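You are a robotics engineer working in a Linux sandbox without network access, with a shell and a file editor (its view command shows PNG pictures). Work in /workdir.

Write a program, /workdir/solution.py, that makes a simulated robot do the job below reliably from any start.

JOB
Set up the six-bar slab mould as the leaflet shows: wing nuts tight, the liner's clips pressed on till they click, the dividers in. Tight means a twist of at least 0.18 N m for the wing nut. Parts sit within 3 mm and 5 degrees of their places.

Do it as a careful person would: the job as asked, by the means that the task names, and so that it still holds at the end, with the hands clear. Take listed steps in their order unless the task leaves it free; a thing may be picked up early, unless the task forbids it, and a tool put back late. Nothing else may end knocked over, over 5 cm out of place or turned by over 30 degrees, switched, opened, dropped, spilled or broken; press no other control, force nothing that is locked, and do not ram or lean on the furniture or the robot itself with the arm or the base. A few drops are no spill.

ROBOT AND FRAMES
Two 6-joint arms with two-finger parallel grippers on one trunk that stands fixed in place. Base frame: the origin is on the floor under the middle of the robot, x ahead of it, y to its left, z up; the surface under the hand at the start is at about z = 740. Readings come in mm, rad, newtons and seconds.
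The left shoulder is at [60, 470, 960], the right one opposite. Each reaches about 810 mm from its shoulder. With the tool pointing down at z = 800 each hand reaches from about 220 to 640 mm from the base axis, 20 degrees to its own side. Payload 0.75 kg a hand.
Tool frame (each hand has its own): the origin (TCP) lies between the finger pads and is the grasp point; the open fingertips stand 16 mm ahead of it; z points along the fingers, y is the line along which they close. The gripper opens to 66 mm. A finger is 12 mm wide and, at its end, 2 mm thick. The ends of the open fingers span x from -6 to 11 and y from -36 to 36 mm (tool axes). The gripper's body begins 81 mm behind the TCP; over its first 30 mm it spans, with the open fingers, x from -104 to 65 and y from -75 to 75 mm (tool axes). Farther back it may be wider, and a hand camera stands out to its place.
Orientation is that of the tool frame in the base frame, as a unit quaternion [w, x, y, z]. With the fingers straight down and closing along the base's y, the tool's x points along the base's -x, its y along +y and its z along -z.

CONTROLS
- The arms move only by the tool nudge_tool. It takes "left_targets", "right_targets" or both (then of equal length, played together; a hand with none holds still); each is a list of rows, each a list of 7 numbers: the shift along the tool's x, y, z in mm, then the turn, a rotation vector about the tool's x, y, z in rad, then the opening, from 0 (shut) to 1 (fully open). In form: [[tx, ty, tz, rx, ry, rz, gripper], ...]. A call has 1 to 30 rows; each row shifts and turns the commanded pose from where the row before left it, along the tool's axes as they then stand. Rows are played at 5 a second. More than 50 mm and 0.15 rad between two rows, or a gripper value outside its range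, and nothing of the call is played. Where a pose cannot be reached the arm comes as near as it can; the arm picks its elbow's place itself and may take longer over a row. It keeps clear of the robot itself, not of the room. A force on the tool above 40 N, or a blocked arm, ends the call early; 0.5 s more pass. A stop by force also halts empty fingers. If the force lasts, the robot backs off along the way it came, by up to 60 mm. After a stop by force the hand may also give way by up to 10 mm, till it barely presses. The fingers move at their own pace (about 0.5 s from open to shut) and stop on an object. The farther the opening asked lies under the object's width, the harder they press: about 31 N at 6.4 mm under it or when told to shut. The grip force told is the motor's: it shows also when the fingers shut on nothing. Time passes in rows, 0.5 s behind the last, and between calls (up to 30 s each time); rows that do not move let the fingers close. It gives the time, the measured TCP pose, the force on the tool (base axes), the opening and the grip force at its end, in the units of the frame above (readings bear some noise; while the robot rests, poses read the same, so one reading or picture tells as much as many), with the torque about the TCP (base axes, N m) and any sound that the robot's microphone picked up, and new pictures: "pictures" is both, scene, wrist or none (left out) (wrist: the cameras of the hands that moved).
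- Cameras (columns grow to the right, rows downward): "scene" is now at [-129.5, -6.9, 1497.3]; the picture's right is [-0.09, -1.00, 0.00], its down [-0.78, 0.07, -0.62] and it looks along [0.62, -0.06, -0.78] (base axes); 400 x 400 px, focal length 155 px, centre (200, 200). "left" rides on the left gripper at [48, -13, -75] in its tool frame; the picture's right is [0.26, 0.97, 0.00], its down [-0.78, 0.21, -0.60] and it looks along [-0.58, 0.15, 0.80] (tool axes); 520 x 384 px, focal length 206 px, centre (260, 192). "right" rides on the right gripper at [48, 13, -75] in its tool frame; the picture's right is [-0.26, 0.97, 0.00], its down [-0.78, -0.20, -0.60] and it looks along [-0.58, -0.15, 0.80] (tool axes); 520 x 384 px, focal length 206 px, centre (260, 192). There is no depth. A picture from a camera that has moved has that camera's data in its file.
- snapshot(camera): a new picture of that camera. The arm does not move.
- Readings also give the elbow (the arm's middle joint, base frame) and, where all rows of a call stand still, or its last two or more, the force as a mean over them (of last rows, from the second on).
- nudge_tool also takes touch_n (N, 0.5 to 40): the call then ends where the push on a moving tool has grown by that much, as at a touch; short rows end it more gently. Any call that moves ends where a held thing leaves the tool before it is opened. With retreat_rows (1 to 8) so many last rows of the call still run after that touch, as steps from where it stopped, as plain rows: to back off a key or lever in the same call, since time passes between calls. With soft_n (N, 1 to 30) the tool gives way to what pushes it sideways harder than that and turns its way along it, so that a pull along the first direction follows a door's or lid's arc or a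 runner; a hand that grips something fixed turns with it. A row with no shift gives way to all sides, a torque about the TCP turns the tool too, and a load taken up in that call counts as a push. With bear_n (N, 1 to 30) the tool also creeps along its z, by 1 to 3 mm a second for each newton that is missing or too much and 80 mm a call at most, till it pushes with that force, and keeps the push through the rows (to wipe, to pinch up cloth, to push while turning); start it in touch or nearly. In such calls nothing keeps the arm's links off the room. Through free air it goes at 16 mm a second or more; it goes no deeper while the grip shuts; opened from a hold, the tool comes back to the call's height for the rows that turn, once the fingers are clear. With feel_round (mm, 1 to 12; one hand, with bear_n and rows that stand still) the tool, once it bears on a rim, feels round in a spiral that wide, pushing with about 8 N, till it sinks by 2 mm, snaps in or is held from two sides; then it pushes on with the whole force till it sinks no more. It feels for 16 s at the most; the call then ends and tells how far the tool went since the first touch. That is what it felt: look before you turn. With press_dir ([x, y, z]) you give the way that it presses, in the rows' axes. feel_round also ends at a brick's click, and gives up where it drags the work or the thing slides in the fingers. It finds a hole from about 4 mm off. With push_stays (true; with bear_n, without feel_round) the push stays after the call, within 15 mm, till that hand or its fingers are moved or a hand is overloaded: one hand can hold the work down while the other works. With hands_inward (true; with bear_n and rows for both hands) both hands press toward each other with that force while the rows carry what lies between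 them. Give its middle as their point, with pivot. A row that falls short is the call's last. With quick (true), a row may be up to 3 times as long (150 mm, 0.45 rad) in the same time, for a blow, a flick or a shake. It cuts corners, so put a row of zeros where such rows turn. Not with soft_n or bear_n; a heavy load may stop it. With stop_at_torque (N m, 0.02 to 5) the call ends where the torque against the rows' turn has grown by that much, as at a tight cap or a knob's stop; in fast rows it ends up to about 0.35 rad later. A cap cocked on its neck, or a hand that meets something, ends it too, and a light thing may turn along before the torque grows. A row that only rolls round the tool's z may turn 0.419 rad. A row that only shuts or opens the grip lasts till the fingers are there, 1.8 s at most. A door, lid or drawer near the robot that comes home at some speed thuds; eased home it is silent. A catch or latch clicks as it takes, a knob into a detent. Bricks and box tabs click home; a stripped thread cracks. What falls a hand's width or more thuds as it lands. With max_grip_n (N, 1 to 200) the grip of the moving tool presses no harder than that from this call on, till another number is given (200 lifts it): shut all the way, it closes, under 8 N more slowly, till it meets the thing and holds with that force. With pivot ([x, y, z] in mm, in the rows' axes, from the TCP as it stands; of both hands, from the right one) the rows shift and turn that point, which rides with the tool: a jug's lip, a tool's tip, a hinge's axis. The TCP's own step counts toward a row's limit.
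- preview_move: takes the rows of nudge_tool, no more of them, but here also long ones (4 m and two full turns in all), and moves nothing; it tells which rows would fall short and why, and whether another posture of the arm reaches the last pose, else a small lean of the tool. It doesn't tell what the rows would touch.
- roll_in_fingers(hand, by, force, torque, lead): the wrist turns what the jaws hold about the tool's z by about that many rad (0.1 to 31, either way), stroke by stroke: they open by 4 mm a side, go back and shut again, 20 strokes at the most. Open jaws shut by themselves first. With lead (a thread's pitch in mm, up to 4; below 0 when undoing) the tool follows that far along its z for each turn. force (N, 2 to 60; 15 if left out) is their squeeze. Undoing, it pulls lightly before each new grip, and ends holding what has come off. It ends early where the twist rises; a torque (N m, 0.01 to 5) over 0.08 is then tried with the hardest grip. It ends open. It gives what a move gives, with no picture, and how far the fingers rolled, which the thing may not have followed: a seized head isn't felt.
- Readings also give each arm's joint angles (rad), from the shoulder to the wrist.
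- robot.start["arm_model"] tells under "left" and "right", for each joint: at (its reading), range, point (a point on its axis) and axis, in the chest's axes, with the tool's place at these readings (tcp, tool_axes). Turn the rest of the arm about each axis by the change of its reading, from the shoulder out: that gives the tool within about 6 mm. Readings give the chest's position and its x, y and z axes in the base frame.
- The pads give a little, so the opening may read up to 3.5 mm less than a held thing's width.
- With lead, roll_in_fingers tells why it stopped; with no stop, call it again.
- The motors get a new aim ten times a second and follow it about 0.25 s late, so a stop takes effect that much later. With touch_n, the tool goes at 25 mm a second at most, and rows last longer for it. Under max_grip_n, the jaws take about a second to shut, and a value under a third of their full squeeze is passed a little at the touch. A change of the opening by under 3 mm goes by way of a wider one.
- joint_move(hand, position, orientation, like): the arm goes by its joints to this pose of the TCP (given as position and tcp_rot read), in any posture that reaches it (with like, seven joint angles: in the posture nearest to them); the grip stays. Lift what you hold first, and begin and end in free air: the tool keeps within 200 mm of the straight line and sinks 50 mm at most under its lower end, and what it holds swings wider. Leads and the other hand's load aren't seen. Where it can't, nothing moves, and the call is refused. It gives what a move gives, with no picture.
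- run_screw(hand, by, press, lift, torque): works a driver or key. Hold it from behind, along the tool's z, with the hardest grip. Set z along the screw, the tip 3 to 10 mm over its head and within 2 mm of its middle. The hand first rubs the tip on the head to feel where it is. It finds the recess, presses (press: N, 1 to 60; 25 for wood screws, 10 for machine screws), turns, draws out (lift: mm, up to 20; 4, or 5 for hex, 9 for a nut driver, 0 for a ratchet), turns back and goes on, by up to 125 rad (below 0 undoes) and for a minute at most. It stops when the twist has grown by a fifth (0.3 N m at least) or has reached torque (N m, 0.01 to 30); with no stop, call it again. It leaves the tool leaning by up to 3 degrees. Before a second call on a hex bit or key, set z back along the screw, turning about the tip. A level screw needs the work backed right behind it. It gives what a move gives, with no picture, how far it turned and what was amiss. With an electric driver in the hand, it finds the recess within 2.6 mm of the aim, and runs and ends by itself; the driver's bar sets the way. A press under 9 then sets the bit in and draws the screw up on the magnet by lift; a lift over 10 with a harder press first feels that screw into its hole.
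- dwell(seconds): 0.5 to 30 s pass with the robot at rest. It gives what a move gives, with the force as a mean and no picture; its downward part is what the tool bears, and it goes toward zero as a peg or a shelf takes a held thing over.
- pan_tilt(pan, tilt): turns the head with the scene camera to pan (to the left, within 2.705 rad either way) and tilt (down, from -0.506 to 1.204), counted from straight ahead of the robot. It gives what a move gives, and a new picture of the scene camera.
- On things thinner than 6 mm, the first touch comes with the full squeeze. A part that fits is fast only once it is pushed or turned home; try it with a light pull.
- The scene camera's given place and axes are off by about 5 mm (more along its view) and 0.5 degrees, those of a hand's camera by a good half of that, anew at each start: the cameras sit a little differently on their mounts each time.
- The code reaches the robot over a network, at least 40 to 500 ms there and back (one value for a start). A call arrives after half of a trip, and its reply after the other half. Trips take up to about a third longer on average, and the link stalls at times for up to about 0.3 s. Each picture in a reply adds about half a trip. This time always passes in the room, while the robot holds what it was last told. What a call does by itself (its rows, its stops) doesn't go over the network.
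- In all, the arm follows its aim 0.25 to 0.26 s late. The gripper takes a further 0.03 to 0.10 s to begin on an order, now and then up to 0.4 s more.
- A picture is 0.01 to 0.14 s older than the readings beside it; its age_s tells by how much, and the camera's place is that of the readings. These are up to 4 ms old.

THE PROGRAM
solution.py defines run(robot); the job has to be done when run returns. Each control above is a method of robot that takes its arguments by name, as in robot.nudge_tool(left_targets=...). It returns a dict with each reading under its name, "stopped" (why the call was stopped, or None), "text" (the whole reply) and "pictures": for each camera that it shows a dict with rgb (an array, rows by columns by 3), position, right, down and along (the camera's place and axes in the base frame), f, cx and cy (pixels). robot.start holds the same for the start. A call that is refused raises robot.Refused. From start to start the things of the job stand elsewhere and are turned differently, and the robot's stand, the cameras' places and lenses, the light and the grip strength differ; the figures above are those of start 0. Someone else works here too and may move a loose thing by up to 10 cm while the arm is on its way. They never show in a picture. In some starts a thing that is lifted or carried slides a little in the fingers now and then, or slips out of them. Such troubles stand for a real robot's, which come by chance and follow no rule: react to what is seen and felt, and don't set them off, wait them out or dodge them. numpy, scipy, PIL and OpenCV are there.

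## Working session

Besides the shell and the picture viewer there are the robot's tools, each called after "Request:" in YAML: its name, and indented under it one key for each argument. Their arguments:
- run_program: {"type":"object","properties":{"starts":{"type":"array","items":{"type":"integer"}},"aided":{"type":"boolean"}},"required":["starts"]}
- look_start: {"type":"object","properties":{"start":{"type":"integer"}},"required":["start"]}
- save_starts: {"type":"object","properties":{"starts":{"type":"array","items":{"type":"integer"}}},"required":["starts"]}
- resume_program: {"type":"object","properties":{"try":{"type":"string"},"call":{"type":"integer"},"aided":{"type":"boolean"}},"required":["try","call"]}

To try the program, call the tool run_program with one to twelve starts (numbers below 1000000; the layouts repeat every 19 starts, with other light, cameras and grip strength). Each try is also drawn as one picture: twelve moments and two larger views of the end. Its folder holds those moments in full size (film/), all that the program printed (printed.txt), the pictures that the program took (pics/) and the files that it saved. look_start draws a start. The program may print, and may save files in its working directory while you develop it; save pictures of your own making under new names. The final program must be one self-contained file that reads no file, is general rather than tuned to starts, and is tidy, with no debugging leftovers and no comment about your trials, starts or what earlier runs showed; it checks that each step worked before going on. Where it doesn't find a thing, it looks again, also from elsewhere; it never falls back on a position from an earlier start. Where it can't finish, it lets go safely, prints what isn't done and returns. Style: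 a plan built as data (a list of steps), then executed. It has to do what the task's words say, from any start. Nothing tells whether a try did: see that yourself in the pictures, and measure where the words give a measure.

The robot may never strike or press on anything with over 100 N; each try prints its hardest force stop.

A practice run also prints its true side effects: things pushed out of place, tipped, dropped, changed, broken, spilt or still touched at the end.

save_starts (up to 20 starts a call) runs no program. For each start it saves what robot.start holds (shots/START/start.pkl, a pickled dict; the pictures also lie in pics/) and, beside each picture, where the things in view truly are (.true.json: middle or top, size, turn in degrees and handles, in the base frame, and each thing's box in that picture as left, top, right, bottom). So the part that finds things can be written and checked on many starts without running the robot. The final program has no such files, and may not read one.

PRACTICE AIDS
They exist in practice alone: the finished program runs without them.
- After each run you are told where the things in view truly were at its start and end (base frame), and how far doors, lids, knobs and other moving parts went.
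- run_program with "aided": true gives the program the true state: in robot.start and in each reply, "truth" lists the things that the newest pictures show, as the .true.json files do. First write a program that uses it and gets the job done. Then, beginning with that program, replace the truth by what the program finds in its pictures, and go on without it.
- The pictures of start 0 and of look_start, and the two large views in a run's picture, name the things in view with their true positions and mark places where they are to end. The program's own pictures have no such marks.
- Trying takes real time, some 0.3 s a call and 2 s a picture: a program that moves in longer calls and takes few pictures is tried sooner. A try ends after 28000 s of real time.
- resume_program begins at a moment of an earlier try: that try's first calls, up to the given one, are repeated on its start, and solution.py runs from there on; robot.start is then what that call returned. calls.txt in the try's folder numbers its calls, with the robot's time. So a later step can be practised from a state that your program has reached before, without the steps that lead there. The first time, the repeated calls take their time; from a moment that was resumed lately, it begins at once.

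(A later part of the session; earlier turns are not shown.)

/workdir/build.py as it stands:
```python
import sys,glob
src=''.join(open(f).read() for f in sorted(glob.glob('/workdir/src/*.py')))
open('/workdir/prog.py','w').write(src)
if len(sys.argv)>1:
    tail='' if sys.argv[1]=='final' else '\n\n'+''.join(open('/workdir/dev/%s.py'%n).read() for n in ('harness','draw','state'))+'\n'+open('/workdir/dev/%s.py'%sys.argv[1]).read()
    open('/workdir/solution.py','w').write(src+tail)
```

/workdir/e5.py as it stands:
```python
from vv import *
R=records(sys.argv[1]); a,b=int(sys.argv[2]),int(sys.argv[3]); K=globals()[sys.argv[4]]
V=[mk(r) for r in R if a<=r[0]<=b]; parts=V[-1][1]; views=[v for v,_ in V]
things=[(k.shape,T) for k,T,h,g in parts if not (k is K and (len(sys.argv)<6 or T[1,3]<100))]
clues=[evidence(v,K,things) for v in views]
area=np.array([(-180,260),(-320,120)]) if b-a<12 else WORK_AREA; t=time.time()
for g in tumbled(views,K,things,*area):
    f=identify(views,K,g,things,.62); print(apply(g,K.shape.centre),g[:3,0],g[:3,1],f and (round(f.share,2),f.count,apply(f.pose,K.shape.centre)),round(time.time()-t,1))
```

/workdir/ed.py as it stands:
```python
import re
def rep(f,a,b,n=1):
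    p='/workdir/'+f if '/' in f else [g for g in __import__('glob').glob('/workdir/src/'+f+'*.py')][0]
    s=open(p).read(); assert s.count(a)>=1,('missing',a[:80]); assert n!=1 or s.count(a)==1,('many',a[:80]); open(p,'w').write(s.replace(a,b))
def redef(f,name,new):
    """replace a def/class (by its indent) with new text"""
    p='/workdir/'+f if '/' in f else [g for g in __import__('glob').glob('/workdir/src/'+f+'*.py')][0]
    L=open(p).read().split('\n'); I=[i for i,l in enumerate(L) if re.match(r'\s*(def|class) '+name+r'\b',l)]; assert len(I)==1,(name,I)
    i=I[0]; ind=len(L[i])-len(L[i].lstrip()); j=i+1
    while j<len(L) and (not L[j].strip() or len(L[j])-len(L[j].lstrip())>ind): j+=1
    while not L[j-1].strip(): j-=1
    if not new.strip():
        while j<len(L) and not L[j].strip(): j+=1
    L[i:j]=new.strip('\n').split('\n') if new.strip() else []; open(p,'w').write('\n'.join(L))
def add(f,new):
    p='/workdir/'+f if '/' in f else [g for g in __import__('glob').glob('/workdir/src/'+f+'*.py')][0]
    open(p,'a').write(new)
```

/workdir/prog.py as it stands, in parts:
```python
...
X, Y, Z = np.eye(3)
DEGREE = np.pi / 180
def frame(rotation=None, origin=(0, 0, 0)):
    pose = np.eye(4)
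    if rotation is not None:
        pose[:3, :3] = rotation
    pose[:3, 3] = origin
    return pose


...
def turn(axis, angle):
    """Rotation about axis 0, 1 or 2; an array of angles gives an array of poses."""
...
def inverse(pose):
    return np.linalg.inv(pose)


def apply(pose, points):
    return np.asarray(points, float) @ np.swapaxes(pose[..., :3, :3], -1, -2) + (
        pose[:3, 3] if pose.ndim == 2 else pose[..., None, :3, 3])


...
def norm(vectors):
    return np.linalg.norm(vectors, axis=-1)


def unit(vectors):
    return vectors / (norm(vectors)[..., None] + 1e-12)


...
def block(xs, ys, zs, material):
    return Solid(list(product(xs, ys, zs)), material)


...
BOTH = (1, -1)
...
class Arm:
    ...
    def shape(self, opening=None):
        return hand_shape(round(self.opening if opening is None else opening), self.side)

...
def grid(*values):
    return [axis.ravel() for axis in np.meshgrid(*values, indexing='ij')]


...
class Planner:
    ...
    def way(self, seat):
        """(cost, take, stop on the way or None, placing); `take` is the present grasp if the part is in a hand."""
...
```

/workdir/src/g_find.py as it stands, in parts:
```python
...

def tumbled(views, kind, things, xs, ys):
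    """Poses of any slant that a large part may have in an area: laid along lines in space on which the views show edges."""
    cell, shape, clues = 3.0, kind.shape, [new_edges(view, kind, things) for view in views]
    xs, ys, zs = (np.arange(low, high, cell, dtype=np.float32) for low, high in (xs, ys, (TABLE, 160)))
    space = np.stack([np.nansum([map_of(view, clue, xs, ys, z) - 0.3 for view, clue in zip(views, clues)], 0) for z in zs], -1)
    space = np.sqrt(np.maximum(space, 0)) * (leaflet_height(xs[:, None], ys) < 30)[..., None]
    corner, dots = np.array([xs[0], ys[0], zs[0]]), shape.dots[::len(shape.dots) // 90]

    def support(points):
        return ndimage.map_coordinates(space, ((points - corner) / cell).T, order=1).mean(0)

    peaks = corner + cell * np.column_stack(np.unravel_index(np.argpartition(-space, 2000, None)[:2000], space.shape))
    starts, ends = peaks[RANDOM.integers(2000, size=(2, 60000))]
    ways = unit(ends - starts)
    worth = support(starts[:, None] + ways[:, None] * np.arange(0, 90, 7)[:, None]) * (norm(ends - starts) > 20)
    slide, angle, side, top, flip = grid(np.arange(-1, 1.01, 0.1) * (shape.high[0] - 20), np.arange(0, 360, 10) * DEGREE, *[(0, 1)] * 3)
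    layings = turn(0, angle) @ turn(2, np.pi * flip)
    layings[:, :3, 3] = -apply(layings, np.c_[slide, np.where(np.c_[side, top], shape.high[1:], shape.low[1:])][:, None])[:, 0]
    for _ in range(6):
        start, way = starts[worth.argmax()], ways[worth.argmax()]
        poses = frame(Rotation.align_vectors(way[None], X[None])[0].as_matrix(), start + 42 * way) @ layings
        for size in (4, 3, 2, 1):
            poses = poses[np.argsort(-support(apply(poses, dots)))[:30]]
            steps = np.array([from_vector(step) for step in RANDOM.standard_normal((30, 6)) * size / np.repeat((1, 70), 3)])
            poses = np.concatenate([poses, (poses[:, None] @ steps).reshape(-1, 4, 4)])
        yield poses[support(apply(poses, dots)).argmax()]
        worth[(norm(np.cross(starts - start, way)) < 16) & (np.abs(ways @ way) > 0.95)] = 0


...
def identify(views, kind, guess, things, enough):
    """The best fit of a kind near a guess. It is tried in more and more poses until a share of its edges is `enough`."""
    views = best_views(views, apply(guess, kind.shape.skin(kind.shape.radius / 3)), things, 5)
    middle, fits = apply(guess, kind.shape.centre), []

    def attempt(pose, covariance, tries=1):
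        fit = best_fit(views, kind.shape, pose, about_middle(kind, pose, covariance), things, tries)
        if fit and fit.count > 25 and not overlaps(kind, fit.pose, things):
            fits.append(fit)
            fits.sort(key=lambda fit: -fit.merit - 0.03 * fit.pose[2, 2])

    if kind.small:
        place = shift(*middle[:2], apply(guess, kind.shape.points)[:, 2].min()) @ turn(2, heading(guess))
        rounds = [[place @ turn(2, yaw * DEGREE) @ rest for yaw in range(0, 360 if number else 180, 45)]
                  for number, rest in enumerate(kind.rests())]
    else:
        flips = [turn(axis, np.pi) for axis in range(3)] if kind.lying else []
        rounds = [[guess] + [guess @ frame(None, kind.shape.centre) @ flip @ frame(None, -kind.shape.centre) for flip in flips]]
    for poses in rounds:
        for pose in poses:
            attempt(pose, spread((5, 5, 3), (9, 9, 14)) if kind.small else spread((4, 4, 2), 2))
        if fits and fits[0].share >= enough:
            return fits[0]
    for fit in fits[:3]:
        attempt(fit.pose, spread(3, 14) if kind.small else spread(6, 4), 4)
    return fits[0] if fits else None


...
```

View /workdir/v/m.png

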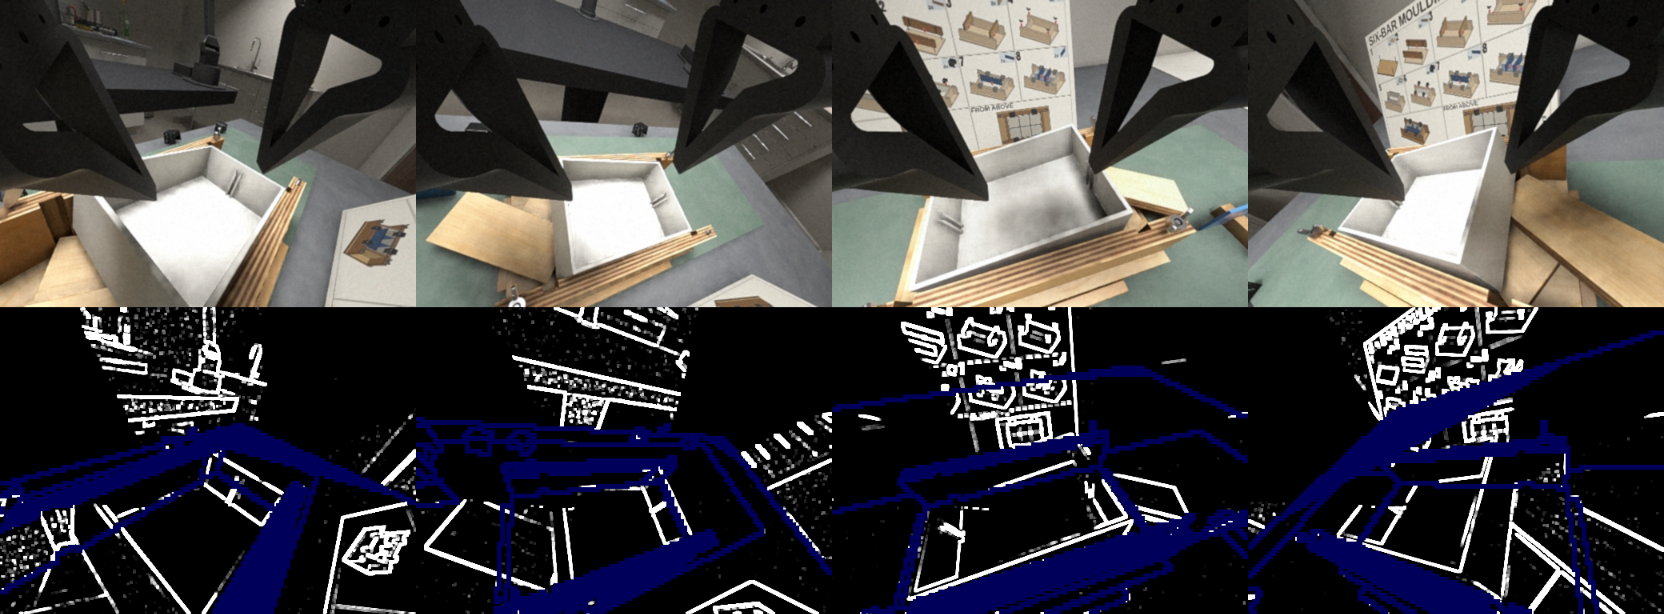

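```bash
cd /workdir && cat > p4.py <<'E'
from ed import *
rep('g_','def tumbled(','''def on_line(point, way):
    return frame(Rotation.align_vectors([way], [X])[0].as_matrix(), point)


def layings(shape):
    """Poses in which one of the long edges of a shape's box runs along the x axis, through the origin."""
    edges = [edge[::s] for edge in block(*zip(shape.low, shape.high), 'room').edges for s in BOTH if norm(edge[1] - edge[0]) > 100]
    places = [on_line(start + share * (end - start), unit(end - start)) for start, end in edges for share in np.linspace(0.1, 0.9, 17)]
    return (turn(0, np.arange(0, 360, 10) * DEGREE)[:, None] @ inverse(np.array(places))).reshape(-1, 4, 4)


def tumbled(''')
rep('g_',"""    slide, angle, side, top, flip = grid(np.arange(-1, 1.01, 0.1) * (shape.high[0] - 20), np.arange(0, 360, 10) * DEGREE, *[(0, 1)] * 3)
    layings = turn(0, angle) @ turn(2, np.pi * flip)
    layings[:, :3, 3] = -apply(layings, np.c_[slide, np.where(np.c_[side, top], shape.high[1:], shape.low[1:])][:, None])[:, 0]
""","")
rep('g_',"frame(Rotation.align_vectors(way[None], X[None])[0].as_matrix(), start + 42 * way) @ layings","on_line(start + 42 * way, way) @ layings(shape)")
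rep('g_',"flips = [turn(axis, np.pi) for axis in range(3)] if kind.lying else []","flips = [turn(axis, np.pi) for axis in range(3)]")
E
python3 p4.py; python3 build.py; export OMP_NUM_THREADS=1; (python3 e5.py 043_start38 116 121 END_WALL x | head -2; echo; python3 e5.py 043_start38 569 572 LINER) > o1.txt & ( python3 e5.py 043_start38 546 549 LINER) > o2.txt; wait; cat o1.txt; echo; cat o2.txt; cat w4.py; cat u7.py u8.py
```

```text
[ 32.54 -57.91  54.15] [-0.77 -0.38  0.52] [0.46 0.24 0.86] (0.66, 1534, array([ 33.88, -57.61,  54.26])) 1.3
[ 31.55 -60.2   50.85] [ 0.76  0.39 -0.52] [-0.38 -0.38 -0.84] (0.69, 1533, array([ 33.93, -57.69,  54.23])) 4.2

[40.74  8.77 58.97] [ 0.02  0.99 -0.14] [-1.    0.02 -0.02] (0.83, 923, array([39.57,  9.93, 59.19])) 1.3
[41.03  9.   58.9 ] [ 0.03  0.99 -0.14] [-1.    0.03 -0.02] (0.82, 921, array([39.57,  9.93, 59.19])) 2.2
[181.38  20.34  48.19] [ 0.34  0.84 -0.41] [0.6  0.14 0.79] (0.13, 649, array([181.95,   4.83,  42.58])) 6.4
[40.78  9.3  57.48] [ 0.02  0.99 -0.14] [-1.    0.01 -0.02] (0.83, 921, array([39.57,  9.93, 59.18])) 7.3
[39.87  8.93 61.18] [ 0.01  0.99 -0.15] [-1.    0.01  0.  ] (0.83, 923, array([39.58,  9.92, 59.19])) 8.2
[ 85.42 -72.57  52.29] [0.85 0.16 0.5 ] [-0.39 -0.44  0.81] (0.1, 1004, array([ 87.72, -80.9 ,  51.04])) 13.8

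[43.81  2.7  57.83] [ 0.02  0.99 -0.14] [-1.    0.02 -0.02] (0.82, 989, array([41.69,  3.39, 59.67])) 1.5
[76.64 27.05 71.15] [ 0.97 -0.16  0.18] [ 0.19  0.96 -0.18] (0.31, 1012, array([71.39, 31.44, 58.06])) 7.6
[47.81 -1.81 65.01] [ 0.08 -0.99  0.13] [ 0.99  0.07 -0.11] (0.82, 984, array([41.69,  3.37, 59.68])) 9.0
[58.59  6.89 63.31] [-0.13  0.97 -0.21] [-0.99 -0.11  0.11] (0.83, 974, array([41.69,  3.37, 59.68])) 14.7
[-31.14  24.19  82.16] [ 0.94  0.3  -0.16] [ 0.23 -0.24  0.94] (0.21, 884, array([-35.69,  36.31,  80.88])) 20.0
[41.62  1.62 58.93] [ 0.03  0.99 -0.13] [-1.    0.03 -0.02] (0.82, 986, array([41.69,  3.38, 59.68])) 21.0
from dv import *
for s in eval(sys.argv[1]):
    V=views(s); things=[(BOARD.shape,np.eye(4)),(BASE.shape,shift(BASE_X))]; print('==',s)
    for name in ('long wall','end wall','small liner','long divider','short divider','liner clip','wing nut'):
        k=KINDS[name]; T=[t for t in truths(s) if t['name']==name]; t0=time.time(); out=[]
        for f in find(V,k,things,WORK_AREA,len(T)):
            c=apply(f.pose,k.shape.centre); t=min(T,key=lambda t:norm(t['c']-c)); d=norm((t['c']-c)); m=360 if k is LONG_WALL else 180
            y=(heading(f.pose)/DEGREE-t['yaw']+m/2)%m-m/2; r=np.degrees(np.arccos(f.pose[2,2]))
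            if k is LONG_WALL and r>170: y=(y+360)%360-180
            if 'wall' in name and r>170: r=180-r
            if len(sys.argv)>2 or d>2.5 or abs(y)>3 or abs(r-t['tilt'])>5: out.append('%.2f '%f.share+('d%.0f y%+.0f r%.0f/%.0f'%(d,y,r,t['tilt']) if d<30 else 'X(%d,%d)'%(c[0],c[1])))
            things.append((k.shape,f.pose))
        n=sum(x[0] is k.shape for x in things)
        if out or n!=len(T) or time.time()-t0>8: print(' %-8s %3.0fs'%(name[:8],time.time()-t0),n,' | '.join(out))
from dv import *
from u8 import desc,world
for s in eval(sys.argv[1]):
    print('== layout',s,BOARDS[s]); w,f=world(s)
    for st in PLAN:
        if not st.kind or st.name.startswith('tighten'): continue
        t0=time.time(); seat=f.seat_of(st); c=[(Planner(w,p).way(seat),p) for p in w.parts if p.kind is st.kind and not p.seated]; ok=[x for x in c if x[0]]
        if not ok: print('  ',st.name,'NO WAY',[(p.middle.round(),len(Planner(w,p).picks())) for _,p in c]); p=c[0][1]; p.place=seat.goals[0]; p.seated=True; continue
        (cost,take,stop,pl),p=min(ok,key=lambda x:x[0][0]); m=p.middle.round(); p.place=pl.pose; p.seated=True
        if len(sys.argv)<3 or cost>float(sys.argv[2]): print('  %-19s %4.1f'%(st.name[6:],cost),m,desc(take),'|',stop and '%s t%d %s'%(stop.pose[:3,3].round(),np.degrees(np.arccos(stop.pose[2,2])),desc(stop)),'|',desc(pl),'%d/%d %.1fs'%(len(ok),len(c),time.time()-t0))
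from dv import *
def desc(m):
    T=m.tool; q,c=m.arm.solve(T); g=m.grasp.pose; return '%s w%d x%+d ln%d az%d cam%+.1f c%.1f e%d'%(m.arm.name[0],m.grasp.width,g[0,3]+16*g[0,2],np.degrees(np.arccos(-T[2,2])),np.degrees(np.arctan2(T[1,2],T[0,2])),T[2,0],m.cost,m.early)
def world(s):
    d=pickle.load(open(f'shots/{s}/start.pkl','rb')); w=World(d,shift(*BOARDS[s],749)); w.surveyed=True; f=Fitter(None,w)
    for t in truths(s):
        if t['name'] in KINDS:
            T=truepose(t)
            if t['name']=='long wall' and t['tilt']>80: T=frame(None,t['c'])@turn(2,t['yaw']*DEGREE)@turn(0,np.pi/2)@shift(z=-31)
            elif t['tilt']>3:
                k=KINDS[t['name']]; fs=find(views(s),k,w.things(),t['c'][:2,None]+(-25,25),1); 
                T=identify(views(s),k,fs[0].pose,w.things(),1).pose; print('   odd',t['name'],t['tilt'],np.degrees(np.arccos(T[2,2])).round())
            w.add(KINDS[t['name']],T,spread(1,1))
    return w,f
```

```bash
cd /workdir && ls && wc -l src/*.py && cat skip.txt && cat dev/full.py && cat build.py && ls runs | tail -20
```

```text
__pycache__
build.py
cams.pkl
cols.npy
dev
dimfit.py
dimfit2.py
dims.pkl
dims.py
dv.py
e1.py
e2.py
e3.py
e4.py
e5.py
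e6.py
ed.py
fb.py
fit.py
geo.py
kin.py
lg.sh
mkviews.py
mont.py
o1.txt
o2.txt
ov.py
p1.py
p2.py
p3.py
p4.py
pics
prog.py
runs
shots
skip.txt
solution.py
src
src_036
src_041
src_042
src_043
start0
states
t1.py
t10.py
t11.py
t12.py
t13.py
t2.pkl
t2.py
t3.py
t4.py
t5.py
t6.py
t7.py
t8.py
t9.py
truth.pkl
u1.py
u10.py
u11.py
u12.py
u13.py
u14.py
u15.py
u16.py
u2.py
u3.py
u4.py
u5.py
u6.py
u7.py
u8.py
u9.py
v
vs
vv.py
w1.py
w2.py
w2.sh
w3.py
w4.py
w5.py
x1.py
x2.py
x3.py
x4.py
x5.py
y1.py
y2.py
z1.py
z10.py
z2.py
z3.py
z4.py
z5.py
z6.py
z7.py
z8.py
z9.py
    98 src/a_geometry.py
   214 src/b_shapes.py
   233 src/c_vision.py
   124 src/d_arm.py
   240 src/e_world.py
   222 src/f_moves.py
   338 src/g_find.py
   330 src/h_plan.py
   617 src/i_skills.py
    56 src/j_job.py
  2472 total
{}
_run = run
def print(*a):
    say('TROUBLE' if ': ' in a[0] and not a[0].startswith('Not') else 'END', *a)
    if not ': ' in a[0] or a[0].startswith('Not'): sys.stdout.write('%s t=%.0f troubles=%d\n' % (a[0][:150], ROBOT.time, TR[0]))
    else: TR[0] += 1
TR = [0]
class Cut(BaseException): pass
CONF = eval(open('/workdir/skip.txt').read())
def run(robot):
    global ROBOT
    ROBOT = robot = Rec(robot); spy(); conf = CONF.get(startno(), CONF.get(None, {})); drops = dict(conf.get('drop', {})); now = [None]
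    def wrap(f, i):
        def g(fitter, step):
            now[0] = i
            say('STEP', step.name, '[%d %.0fs cpu %.0f]' % (robot.calls, robot.time, time.process_time()))
            with open('state_%03d.pkl' % robot.calls, 'wb') as o: P(o).dump((fitter.world, robot.calls, step.name, {}))
            TRIED[step] += 1
            if robot.time > conf.get('cap', 1900): raise Cut
            if TRIED[step] > conf.get('give', 4) or step in DEAD:
                if step.name.startswith('start'): DEAD.append(PLAN[PLAN.index(step) + 1])
                say('GIVEN UP', step.name); sys.stdout.write('gave up %s\n' % step.name); fitter.stand_back(); return None
            try: return f(fitter, step)
            except ValueError: say(traceback.format_exc()); raise
        return g
    fo = Mover.follow
    def follow(s, arm, stops, **k):
        if arm.held and drops.get(now[0]) is not None and effort(stops[-1] - stops[0]) > 100:
            path = along(stops, 50, 18); share = drops.pop(now[0]); s.play(arm, path[:int(len(path) * share) + 1])
            say('DROP', arm.held.kind.name, arm.held.middle); s.play(arm, [None], grip=min(arm.opening + 8, 66), rest=1); s.play(arm, [None], grip=0, rest=2)
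        return fo(s, arm, stops, **k)
    Mover.follow = follow
    for i, step in enumerate(PLAN): step.action = wrap(step.action, i)
    PLAN[:] = [s for i, s in enumerate(PLAN) if i not in conf.get('skip', ())]
    try: _run(robot)
    except Cut: sys.stdout.write('cut t=%.0f\n' % robot.time)
    except Exception: say(traceback.format_exc()); sys.stdout.write('crashed\n')
TRIED, DEAD = Counter(), []
import sys,glob
src=''.join(open(f).read() for f in sorted(glob.glob('/workdir/src/*.py')))
open('/workdir/prog.py','w').write(src)
if len(sys.argv)>1:
    tail='' if sys.argv[1]=='final' else '\n\n'+''.join(open('/workdir/dev/%s.py'%n).read() for n in ('harness','draw','state'))+'\n'+open('/workdir/dev/%s.py'%sys.argv[1]).read()
    open('/workdir/solution.py','w').write(src+tail)
033_start2
034_start15
034_start2
035_start15
035_start2
036_start15
036_start9
037_start15
038_start15
038_start9
039_start18
039_start9
040_start10
040_start18
041_start20
041_start34
042_start22
042_start37
043_start38
043_start45
```

```bash
cd /workdir && cat src/a_*.py src/b_*.py src/d_*.py
```

```text
"""Set up the six-bar slab mould with two soft arms and their hand cameras.

All poses are 4x4 matrices in the frame of the green board: origin in the middle of its top, x away from the
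robot, y to the left, z up, in mm. One Kalman filter holds the poses of the parts and the errors of both arms,
and every hand picture corrects it by the edges of the parts' models. PLAN, at the end, lists the work.
"""
import re
from collections import Counter
from contextlib import suppress
from dataclasses import dataclass
from functools import lru_cache
from itertools import chain, islice, product

import cv2
import numpy as np
from scipy import ndimage
from scipy.spatial import ConvexHull, cKDTree
from scipy.spatial.transform import Rotation


class Trouble(Exception):
    """A step did not work out."""


# ---------------------------------------------------------------- poses

X, Y, Z = np.eye(3)
DEGREE = np.pi / 180


def frame(rotation=None, origin=(0, 0, 0)):
    pose = np.eye(4)
    if rotation is not None:
        pose[:3, :3] = rotation
    pose[:3, 3] = origin
    return pose


def shift(x=0.0, y=0.0, z=0.0):
    return frame(None, (x, y, z))


def turn(axis, angle):
    """Rotation about axis 0, 1 or 2; an array of angles gives an array of poses."""
    angle = np.asarray(angle, float)
    pose = np.broadcast_to(np.eye(4), angle.shape + (4, 4)).copy()
    i, j = (axis + 1) % 3, (axis + 2) % 3
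    pose[..., i, i] = pose[..., j, j] = np.cos(angle)
    pose[..., j, i] = np.sin(angle)
    pose[..., i, j] = -np.sin(angle)
    return pose


def inverse(pose):
    return np.linalg.inv(pose)


def apply(pose, points):
    return np.asarray(points, float) @ np.swapaxes(pose[..., :3, :3], -1, -2) + (
        pose[:3, 3] if pose.ndim == 2 else pose[..., None, :3, 3])


def from_vector(step):
    return frame(Rotation.from_rotvec(step[3:]).as_matrix(), step[:3])


def to_vector(pose):
    return np.r_[pose[:3, 3], Rotation.from_matrix(pose[:3, :3]).as_rotvec()]


def adjoint(pose):
    """Carries a small motion (shift, turn) from the axes of a pose to the outer ones."""
    rotation, result = pose[:3, :3], np.zeros((6, 6))
    result[:3, :3] = result[3:, 3:] = rotation
    result[:3, 3:] = np.cross(pose[:3, 3], rotation.T).T
    return result


def norm(vectors):
    return np.linalg.norm(vectors, axis=-1)


def unit(vectors):
    return vectors / (norm(vectors)[..., None] + 1e-12)


def heading(pose):
    return np.arctan2(pose[1, 0], pose[0, 0])


def spread(shift_mm, turn_degrees):
    """Covariance of a pose from standard deviations, each one number or three."""
    return np.diag(np.r_[np.ones(3) * shift_mm, np.ones(3) * turn_degrees * DEGREE] ** 2)


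def settled(pose, floor):
    """The upright pose nearest to this one, standing at the floor's height."""
    return shift(pose[0, 3], pose[1, 3], floor) @ turn(2, heading(pose))


# ---------------------------------------------------------------- models of the things

# Tones of each material (see `tones`) on a face that looks up and on an upright one, and how much its hue varies.
COLOURS = {
    'room': ((4.3, 0.1, -0.2), (4.3, 0.1, -0.2), 0.6), 'table': ((4.9, 0, 0), (4.0, 0, -0.1), 0.12),
    'green': ((4.95, -0.23, -0.23), (3.9, 0.1, -0.5), 0.15), 'base': ((5.5, 0.08, -0.4), (3.9, 0.7, -1.2), 0.3),
    'wood': ((5.15, 0.5, -0.7), (4.35, 0.7, -1.2), 0.33), 'batten': ((5.3, 0.4, -0.65), (4.0, 0.45, -0.85), 0.3),
    'white': ((5.5, 0.05, -0.07), (5.05, 0.07, -0.16), 0.15), 'blue': ((5.2, -0.85, 0.6), (4.2, -0.5, 0.5), 0.35),
    'steel': ((5.1, 0.05, -0.1), (4.5, 0.1, -0.2), 0.5), 'hole': ((3.7, 0.7, -1.0), (3.7, 0.7, -1.0), 0.8),
    'black': ((4.4, 0.05, -0.05), (3.7, 0.0, -0.2), 0.38), 'gloss': ((4.2, 0.05, -0.1), (3.7, 0.2, -0.4), 0.7),
    'wire': ((5.0, 0.1, -0.25), (5.0, 0.1, -0.25), 0.7)}
MATERIALS = list(COLOURS)
MAX_FACES = 14


class Solid:
    """A convex piece of one material."""

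    def __init__(self, points, material):
        self.points, self.material = np.array(points, float), MATERIALS.index(material)
        self.hull = ConvexHull(self.points)
        _, first = np.unique(np.round(self.hull.equations, 4), axis=0, return_index=True)
        planes = self.hull.equations[first]
        self.planes = np.resize(planes, (MAX_FACES, 4))
        on_plane = (np.abs(self.points @ planes[:, :3].T + planes[:, 3]) < 1e-3).astype(int)
        self.edges = self.points[np.argwhere(np.triu(on_plane @ on_plane.T >= 2, 1))]
        self.corners = np.array(list(product(*zip(self.points.min(0), self.points.max(0)))))

    def skin(self, step):
        """Points all over the surface, about `step` apart."""
        found = []
        for a, b, c in self.points[self.hull.simplices]:
            count = int(2 * max(norm(b - a), norm(c - a), norm(c - b)) / step) + 1
            i, j = np.triu_indices(count + 1)
            found.append(a + np.outer(i, b - a) / count + np.outer(count - j, c - a) / count)
        found = np.vstack(found)
        _, first = np.unique(np.floor(found / step), axis=0, return_index=True)
        return np.vstack([self.points, found[first]])


def block(xs, ys, zs, material):
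    return Solid(list(product(xs, ys, zs)), material)


def taper(low, high, material):
    """The solid between two rectangles, each given as (xs, ys, z)."""
    return Solid([(x, y, z) for xs, ys, z in (low, high) for x in xs for y in ys], material)


def rod(x, y, radius, zs, material):
    angles = np.arange(12) * np.pi / 6
    return Solid([(x + radius * np.cos(a), y + radius * np.sin(a), z) for a in angles for z in zs], material)


class Shape:
    """Solids that move as one, with points along their edges."""

    def __init__(self, solids, step=1.0):
        self.solids = solids
        self.planes = np.array([solid.planes for solid in solids])
        self.corners = np.array([solid.corners for solid in solids])
        self.materials = np.array([solid.material for solid in solids])
        self.points = np.vstack([solid.points for solid in solids])
        self.low, self.high = self.points.min(0), self.points.max(0)
        self.centre, self.radius = (self.low + self.high) / 2, norm(self.high - self.low) / 2
        dots, steps = [], []
        for start, end in np.vstack([solid.edges for solid in solids]):
            count = int(round(norm(end - start) / step))
            dots += [start + np.outer(np.arange(count) + 0.5, end - start) / max(count, 1)]
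            steps += [np.tile((end - start) / max(count, 1), (count, 1))]
        self.dots, self.steps = np.vstack(dots), np.vstack(steps)

    @lru_cache(maxsize=None)
    def skin(self, step):
        return np.vstack([solid.skin(step) for solid in self.solids])


def depth_outside(shape, points):
    """Roughly how far each point lies outside a shape; negative inside."""
    return (points @ np.swapaxes(shape.planes[..., :3], 1, 2) + shape.planes[:, None, :, 3]).max(2).min(0)


BOTH = (1, -1)
TABLE = -9.4
BASE_X, BASE_TOP, WALL_TOP, STUD_TOP = 40.0, 14.0, 76.0, 84.0
STUD_X, STUD_Y, GROOVE_Y, LINER_FLOOR = 74.0, 128.0, 101.5, 4.0


def board_shape():
    """The table, the board, the battens round the base and the rack of the dividers."""
    solids = [block((-150, 150), (-425, 425), (TABLE, -0.6), 'green'),
              block((-204, 612), (-600, 600), (TABLE - 30, TABLE), 'table')]
    for s in BOTH:
        solids += [block((BASE_X + s * 96, BASE_X + s * 106), (-87, 87), (0, 7), 'batten'),
                   block((BASE_X - 57.5, BASE_X + 57.5), (s * 146, s * 156), (0, 7), 'batten')]
        solids += [block(xs, (-308 + s * 40, -292 + s * 40), (0, 20), 'batten')
                   for xs in ((-140, -127), (-123, -82), (-78, -37), (-33, -20))]
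    return Shape(solids, 2.0)


def base_shape(x0=0.0):
    studs = [rod(x0 + x * STUD_X, y * STUD_Y, 2.8, (BASE_TOP, STUD_TOP), 'steel') for x, y in product(BOTH, BOTH)]
    return Shape([block((x0 - 95, x0 + 95), (-145, 145), (2, BASE_TOP), 'base')] + studs)


def long_wall_shape():
    """Its grooves are on the +y side."""
    solids = [block((-145, 145), (-9, 3), (0, 62), 'wood'),
              block((7 - GROOVE_Y, GROOVE_Y - 7), (3, 9), (0, 62), 'wood')]
    for s in BOTH:
        solids += [block((s * (GROOVE_Y + 7), s * 145), (3, 9), (0, 62), 'wood'),
                   rod(s * STUD_Y, 0, 3.6, (-0.05, 62.05), 'hole')]
    return Shape(solids)


def liner_shape():
    solids = [block((-94, 94), (-64, 64), (0, LINER_FLOOR), 'white')]
    for s in BOTH:
        solids += [block((-94, 94), (s * 60, s * 64), (0, 62), 'white'),
                   block((s * 90, s * 94), (-64, 64), (0, 62), 'white')]
        solids += [block((s * 85, s * 90), (k * 2.1, k * 4.1), (LINER_FLOOR, 44), 'white') for k in BOTH]
    return Shape(solids)


def divider_shape(half_length, slots, back):
    """A plate whose slots, at the given places along it, leave only the heights `back`."""
    ends = [-half_length] + [x + s * 2.6 for x in slots for s in (-1, 1)] + [half_length]
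    solids = [block(ends[i:i + 2], (-1.5, 1.5), (0, 56), 'blue') for i in range(0, len(ends), 2)]
    return Shape(solids + [block((-half_length, half_length), (-1.5, 1.5), back, 'blue')])


def clip_shape(close):
    """From close by its sides mirror what is near, and its wire handles show."""
    coat = 'gloss' if close else 'black'
    bends = np.array([(-9, 4.7), (-4.1, 17.5), (-6.6, 26), (-5.3, 26.9), (5.3, 26.9), (6.6, 26), (4.1, 17.5), (9, 4.7)])
    solids = [block((-15.3, 15.3), (-13.7, 13.7), (17.5, 28.5), coat)]
    for s in BOTH:
        hip, knee, toe = (((-16, 16), (s * (outer - 1.4), s * outer), z) for outer, z in ((13.7, 17.5), (14.1, 5.5), (15.5, 0)))
        solids += [taper(knee, hip, coat), taper(toe, knee, coat)]
        for ends in (bends[[i, i + 1]] for i in (0, 1, 3, 5, 6) if close):
            across = unit(ends[1] - ends[0])[::-1] * (0.65, -0.65)
            solids.append(Solid([(x, s * (14.5 + 0.6 * abs(k)), z) for k in (-1, 0, 1) for x, z in ends + k * across], 'wire'))
    return Shape(solids)


def nut_shape():
    outline = ((6, 2), (12, 4.2), (17.5, 12.5), (14.6, 17.5), (11.6, 18), (9.1, 17.8), (6, 9))
    wings = [Solid([(s * x, y, z) for x, z in outline for y in (-1.3, 1.3)], 'steel') for s in BOTH]
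    return Shape([rod(0, 0, 6.3, (0, 9), 'steel'), rod(0, 0, 3.1, (8, 9.05), 'hole')] + wings)


@lru_cache(maxsize=None)
def hand_shape(opening, side):
    """Fingers, gripper body, camera and wrist in the tool's axes; the camera is turned to one side."""
    solids = []
    for s in BOTH:
        tip, knuckle, root, foot = (
            (xs, (s * (opening / 2 + inner), s * (opening / 2 + outer)), z) for xs, inner, outer, z in (
                ((-5, 6), 0, 2.5, 16), ((-17, 19.5), 3, 23, -38), ((-24, 28), 5, 26, -58), ((-24, 24), 0, 26, -81)))
        solids += [taper(tip, knuckle, 'black'), taper(knuckle, root, 'black'), taper(root, foot, 'black')]
    camera = apply(turn(2, -0.26 * side), list(product((28, 63), (-20, 20), (-111, -72))))
    solids += [block((-30, 30), (-75, 75), (-111, -81), 'black'), Solid(camera, 'black'),
               block((-104, -30), (-24, 24), (-122, -81), 'black'), block((-36, 36), (-36, 36), (-235, -111), 'black')]
    return Shape(solids, 50.0)


HALF_TURN = turn(2, np.pi)


@dataclass(frozen=True, eq=False)
class Kind:
    name: str
    shape: Shape
    mass: float = 0.0
    twins: tuple = (np.eye(4), HALF_TURN)  # the poses in which it looks the same
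    lying: tuple = ()  # the turns (axis, degrees) at which it can lie other than upright
    close_up: Shape = None  # with details that show only from close by

    @property
    def small(self):
        return self.shape.radius < 40

    @property
    def material(self):
        return MATERIALS[self.shape.materials[0]]

    def resting(self, rotation):
        """The pose in which it is turned so and rests on the origin."""
        points = apply(rotation, self.shape.points)
        return shift(*-(points.min(0) + points.max(0))[:2] / 2, -points[:, 2].min()) @ rotation

    def rests(self):
        """The poses in which it stands or lies on the origin."""
        return [self.resting(turn(axis, angle * DEGREE)) for axis, angle in ((0, 0),) + self.lying]


def upended(height):
    return shift(z=height) @ turn(1, np.pi)


BOARD = Kind('board', board_shape())
BASE = Kind('base', base_shape())
EMPTY_NEST = Kind('board with the base', Shape(BOARD.shape.solids + base_shape(BASE_X).solids))
LONG_WALL = Kind('long wall', long_wall_shape(), 0.19, (np.eye(4), upended(62)), ((0, 90), (0, -90)))
END_WALL = Kind('end wall', Shape([block((-70.5, 70.5), (-6, 6), (0, 62), 'wood')]), 0.06,
                (np.eye(4), HALF_TURN, upended(62), upended(62) @ HALF_TURN), ((0, 90),))
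NUT = Kind('wing nut', nut_shape(), 0.01, lying=((0, 104), (1, 35)))
LINER = Kind('liner', liner_shape(), 0.2)
CLIP = Kind('clip', clip_shape(False), 0.01, lying=((0, 90), (1, 90), (0, 180)), close_up=clip_shape(True))
LONG_DIVIDER = Kind('long divider', divider_shape(89, (-30, 30), (0, 27)), 0.03, lying=((0, 90),))
SHORT_DIVIDER = Kind('short divider', divider_shape(59, (0,), (29, 56)), 0.02, lying=((0, 90),))
PLATES = (LONG_WALL, END_WALL, LONG_DIVIDER, SHORT_DIVIDER)


# ---------------------------------------------------------------- one arm

FULL_OPENING = 66.0
UPPER_ARM, FOREARM, HAND_LENGTH = np.hypot(60, 300), 300.0, 200.0
JOINT_RANGE = np.array([[-1.2, 2.2], [-1.7, 1.21], [0.1, 2.9], [-2.9, 2.9], [-1.75, 2.0], [-2.98, 2.98]])
SAG = np.array([0, 2.65, 2.0, 19, 7, 0]) * 1e-3  # rad for each N m of weight
FRICTION = np.array([5, 4.7, 3.5, 1.5, 2, 6]) * 1e-3  # rad that a joint trails its command
FRICTION_BY_LOAD = np.array([0, 1, 1, 0, 0, 0]) * 1e-3
LEVER = np.array([500, 500, 400, 120, 200, 80])  # roughly how far the hand moves for one rad of each joint
FOREARM_SKIN = rod(0, 0, 42, (0, FOREARM), 'black').skin(20)


def read_pose(reply, name):
    return frame(Rotation.from_quat(np.roll(reply[name + '_tcp_rot'], -1)).as_matrix(), reply[name + '_position'])


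def read_camera(picture):
    axes = np.column_stack([picture[axis] for axis in ('right', 'down', 'along')])
    return frame(Rotation.from_matrix(axes).as_matrix(), picture['position'])


class Arm:
    """Kinematics of an arm, with what has been learnt about its errors."""

    def __init__(self, name, side, reply, board):
        self.name, self.side = name, side
        self.shoulder = shift(60, 470 * side, 960)
        self.base = inverse(board) @ self.shoulder
        self.offsets, self.wobble = np.zeros(6), np.zeros(6)
        self.held, self.grasp, self.hold, self.grip = None, None, 0.0, FULL_OPENING
        self.sightings, self.tints = 0, []
        self.read(reply)
        self.mount = inverse(self.shoulder @ self.links(self.joints)[6]) @ read_camera(reply['pictures'][name])
        self.aim = None  # the joint angles of the commanded pose, while they are known
        self.drift = np.zeros(6)  # how far they have been found to stray since the last absolute move

    def links(self, joints):
        """Frames of the six joints and of the tool, from the shoulder."""
        pose, frames = np.eye(4), []
        for i, link in enumerate((0, 0, (60, 0, 300), (0, 0, FOREARM), 0, 0)):
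            angle = joints[..., i]
            pose = pose @ frame(None, link) @ (turn(1, angle) if i in (1, 2, 4) else turn(2, -self.side * angle))
            frames.append(pose)
        return frames + [pose @ shift(z=HAND_LENGTH)]

    def axes(self, frames):
        """A point on each joint's axis, and its direction."""
        return (np.array([pose[:3, 3] for pose in frames[:6]]),
                np.array([pose[:3, 1] if i in (1, 2, 4) else -self.side * pose[:3, 2] for i, pose in enumerate(frames[:6])]))

    def read(self, reply):
        """Takes the joint angles from a reply, refined by its finer reading of the tool's place."""
        joints = np.delete(reply[self.name + '_joint angles'], 2)
        frames = self.links(joints)
        origins, axes = self.axes(frames)
        jacobian = np.cross(axes, frames[6][:3, 3] - origins).T
        miss = reply[self.name + '_position'] - apply(self.shoulder, frames[6][:3, 3])
        self.joints = joints + jacobian.T @ np.linalg.solve(jacobian @ jacobian.T + 300 ** 2 * np.eye(3), miss)
        self.opening = reply[self.name + '_grip_width']
        self.twist = reply[self.name + '_ft_torque'] @ frames[6][:3, 2]

    def tool(self, joints=None):
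        joints = self.joints if joints is None else joints
        return self.base @ self.links(joints + self.offsets)[6] @ from_vector(self.wobble)

    def camera(self):
        return self.tool() @ self.mount

    def solve(self, poses, near=None):
        """Joint angles for tool poses, and how awkward they are: infinitely so out of reach."""
        poses = inverse(self.base) @ poses @ inverse(from_vector(self.wobble))
        wrist = poses[..., :3, 3] - HAND_LENGTH * poses[..., :3, 2]
        distance, bend = norm(wrist), np.arctan2(60, 300)
        yaw = np.arctan2(wrist[..., 1], wrist[..., 0])
        shoulder = np.arctan2(norm(wrist[..., :2]), wrist[..., 2]) - bend - np.arccos(
            np.clip((UPPER_ARM ** 2 + distance ** 2 - FOREARM ** 2) / (2 * UPPER_ARM * distance), -1, 1))
        elbow = bend + np.arccos(np.clip((distance ** 2 - UPPER_ARM ** 2 - FOREARM ** 2) / (2 * UPPER_ARM * FOREARM), -1, 1))
        rest = inverse(turn(2, yaw) @ turn(1, shoulder + elbow)) @ poses
        choices = np.stack([np.stack([
            -self.side * yaw, shoulder, elbow, -self.side * np.arctan2(s * rest[..., 1, 2], s * rest[..., 0, 2]),
            s * np.arccos(np.clip(rest[..., 2, 2], -1, 1)),
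            -self.side * np.arctan2(s * rest[..., 2, 1], -s * rest[..., 2, 0])], -1) for s in BOTH]) - self.offsets
        room = np.minimum(choices - JOINT_RANGE[:, 0], JOINT_RANGE[:, 1] - choices).min(-1)
        cost = (np.maximum(distance - 570, 0) / 20) ** 2 + 3 * np.exp(-(choices[..., 4] / 0.25) ** 2)
        cost = cost + 0.15 * choices[..., 3] ** 2 + 1.5 * (choices[..., 4] < 0) + np.exp(-np.maximum(room, 0) / 0.1)
        cost = np.where((room > 0) & (distance < 603), cost, np.inf)
        flipped = np.argmin(cost if near is None else norm((choices - near)[..., :5]), axis=0) == 1
        return np.where(flipped[..., None], choices[1], choices[0]), np.where(flipped, cost[1], cost[0])

    def weight(self, joints, push=0.0):
        """Torque about each joint, in N m, of gravity and of pushing down with so many newtons."""
        frames = self.links(joints)
        point = apply(self.held.place, self.held.kind.shape.centre) if self.held else (0, 0, 16)
        masses = [(1, 0.8, (42, 0, 210)), (2, 0.75, (0, 0, 195)), (6, 0.9, (-8, 0, -110)),
                  (6, (self.held.kind.mass if self.held else 0.0) - push / 9.81, point)]
        origins, axes = self.axes(frames)
        return sum((np.cross(apply(frames[link], centre) - origins, -9.81e-3 * mass * Z) * axes).sum(1)
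                   * (np.arange(6) <= link) for link, mass, centre in masses)

    def command(self, joints, before, push=0.0):
        """The command that brings the soft joints from `before` to `joints`."""
        weight = self.weight(joints, push)
        way = np.clip((joints - before) * LEVER / 0.3, -1, 1)
        return joints - SAG * weight + way * (FRICTION + FRICTION_BY_LOAD * np.abs(weight))

    def trim(self, joints):
        """The commanded pose drifts from call to call. Learns how far, after a move to `joints` through free air."""
        change = 0.4 * (self.joints - joints)
        self.aim, self.drift = self.aim + change, self.drift + change
        if norm(change * LEVER) > 6 or norm(self.drift * LEVER) > 14:
            self.aim = None

    def shape(self, opening=None):
        return hand_shape(round(self.opening if opening is None else opening), self.side)

    def cloud(self, joints, step=12, opening=None):
        """Points on the hand, on what it holds and on the forearm."""
        points = self.shape(opening).skin(step)
        if self.held:
            points = np.vstack([points, apply(self.held.place, self.held.kind.shape.skin(step))])
        frames = self.links(joints + self.offsets)
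        return np.concatenate([apply(self.base @ frames[6], points), apply(self.base @ frames[2], FOREARM_SKIN)], -2)
```

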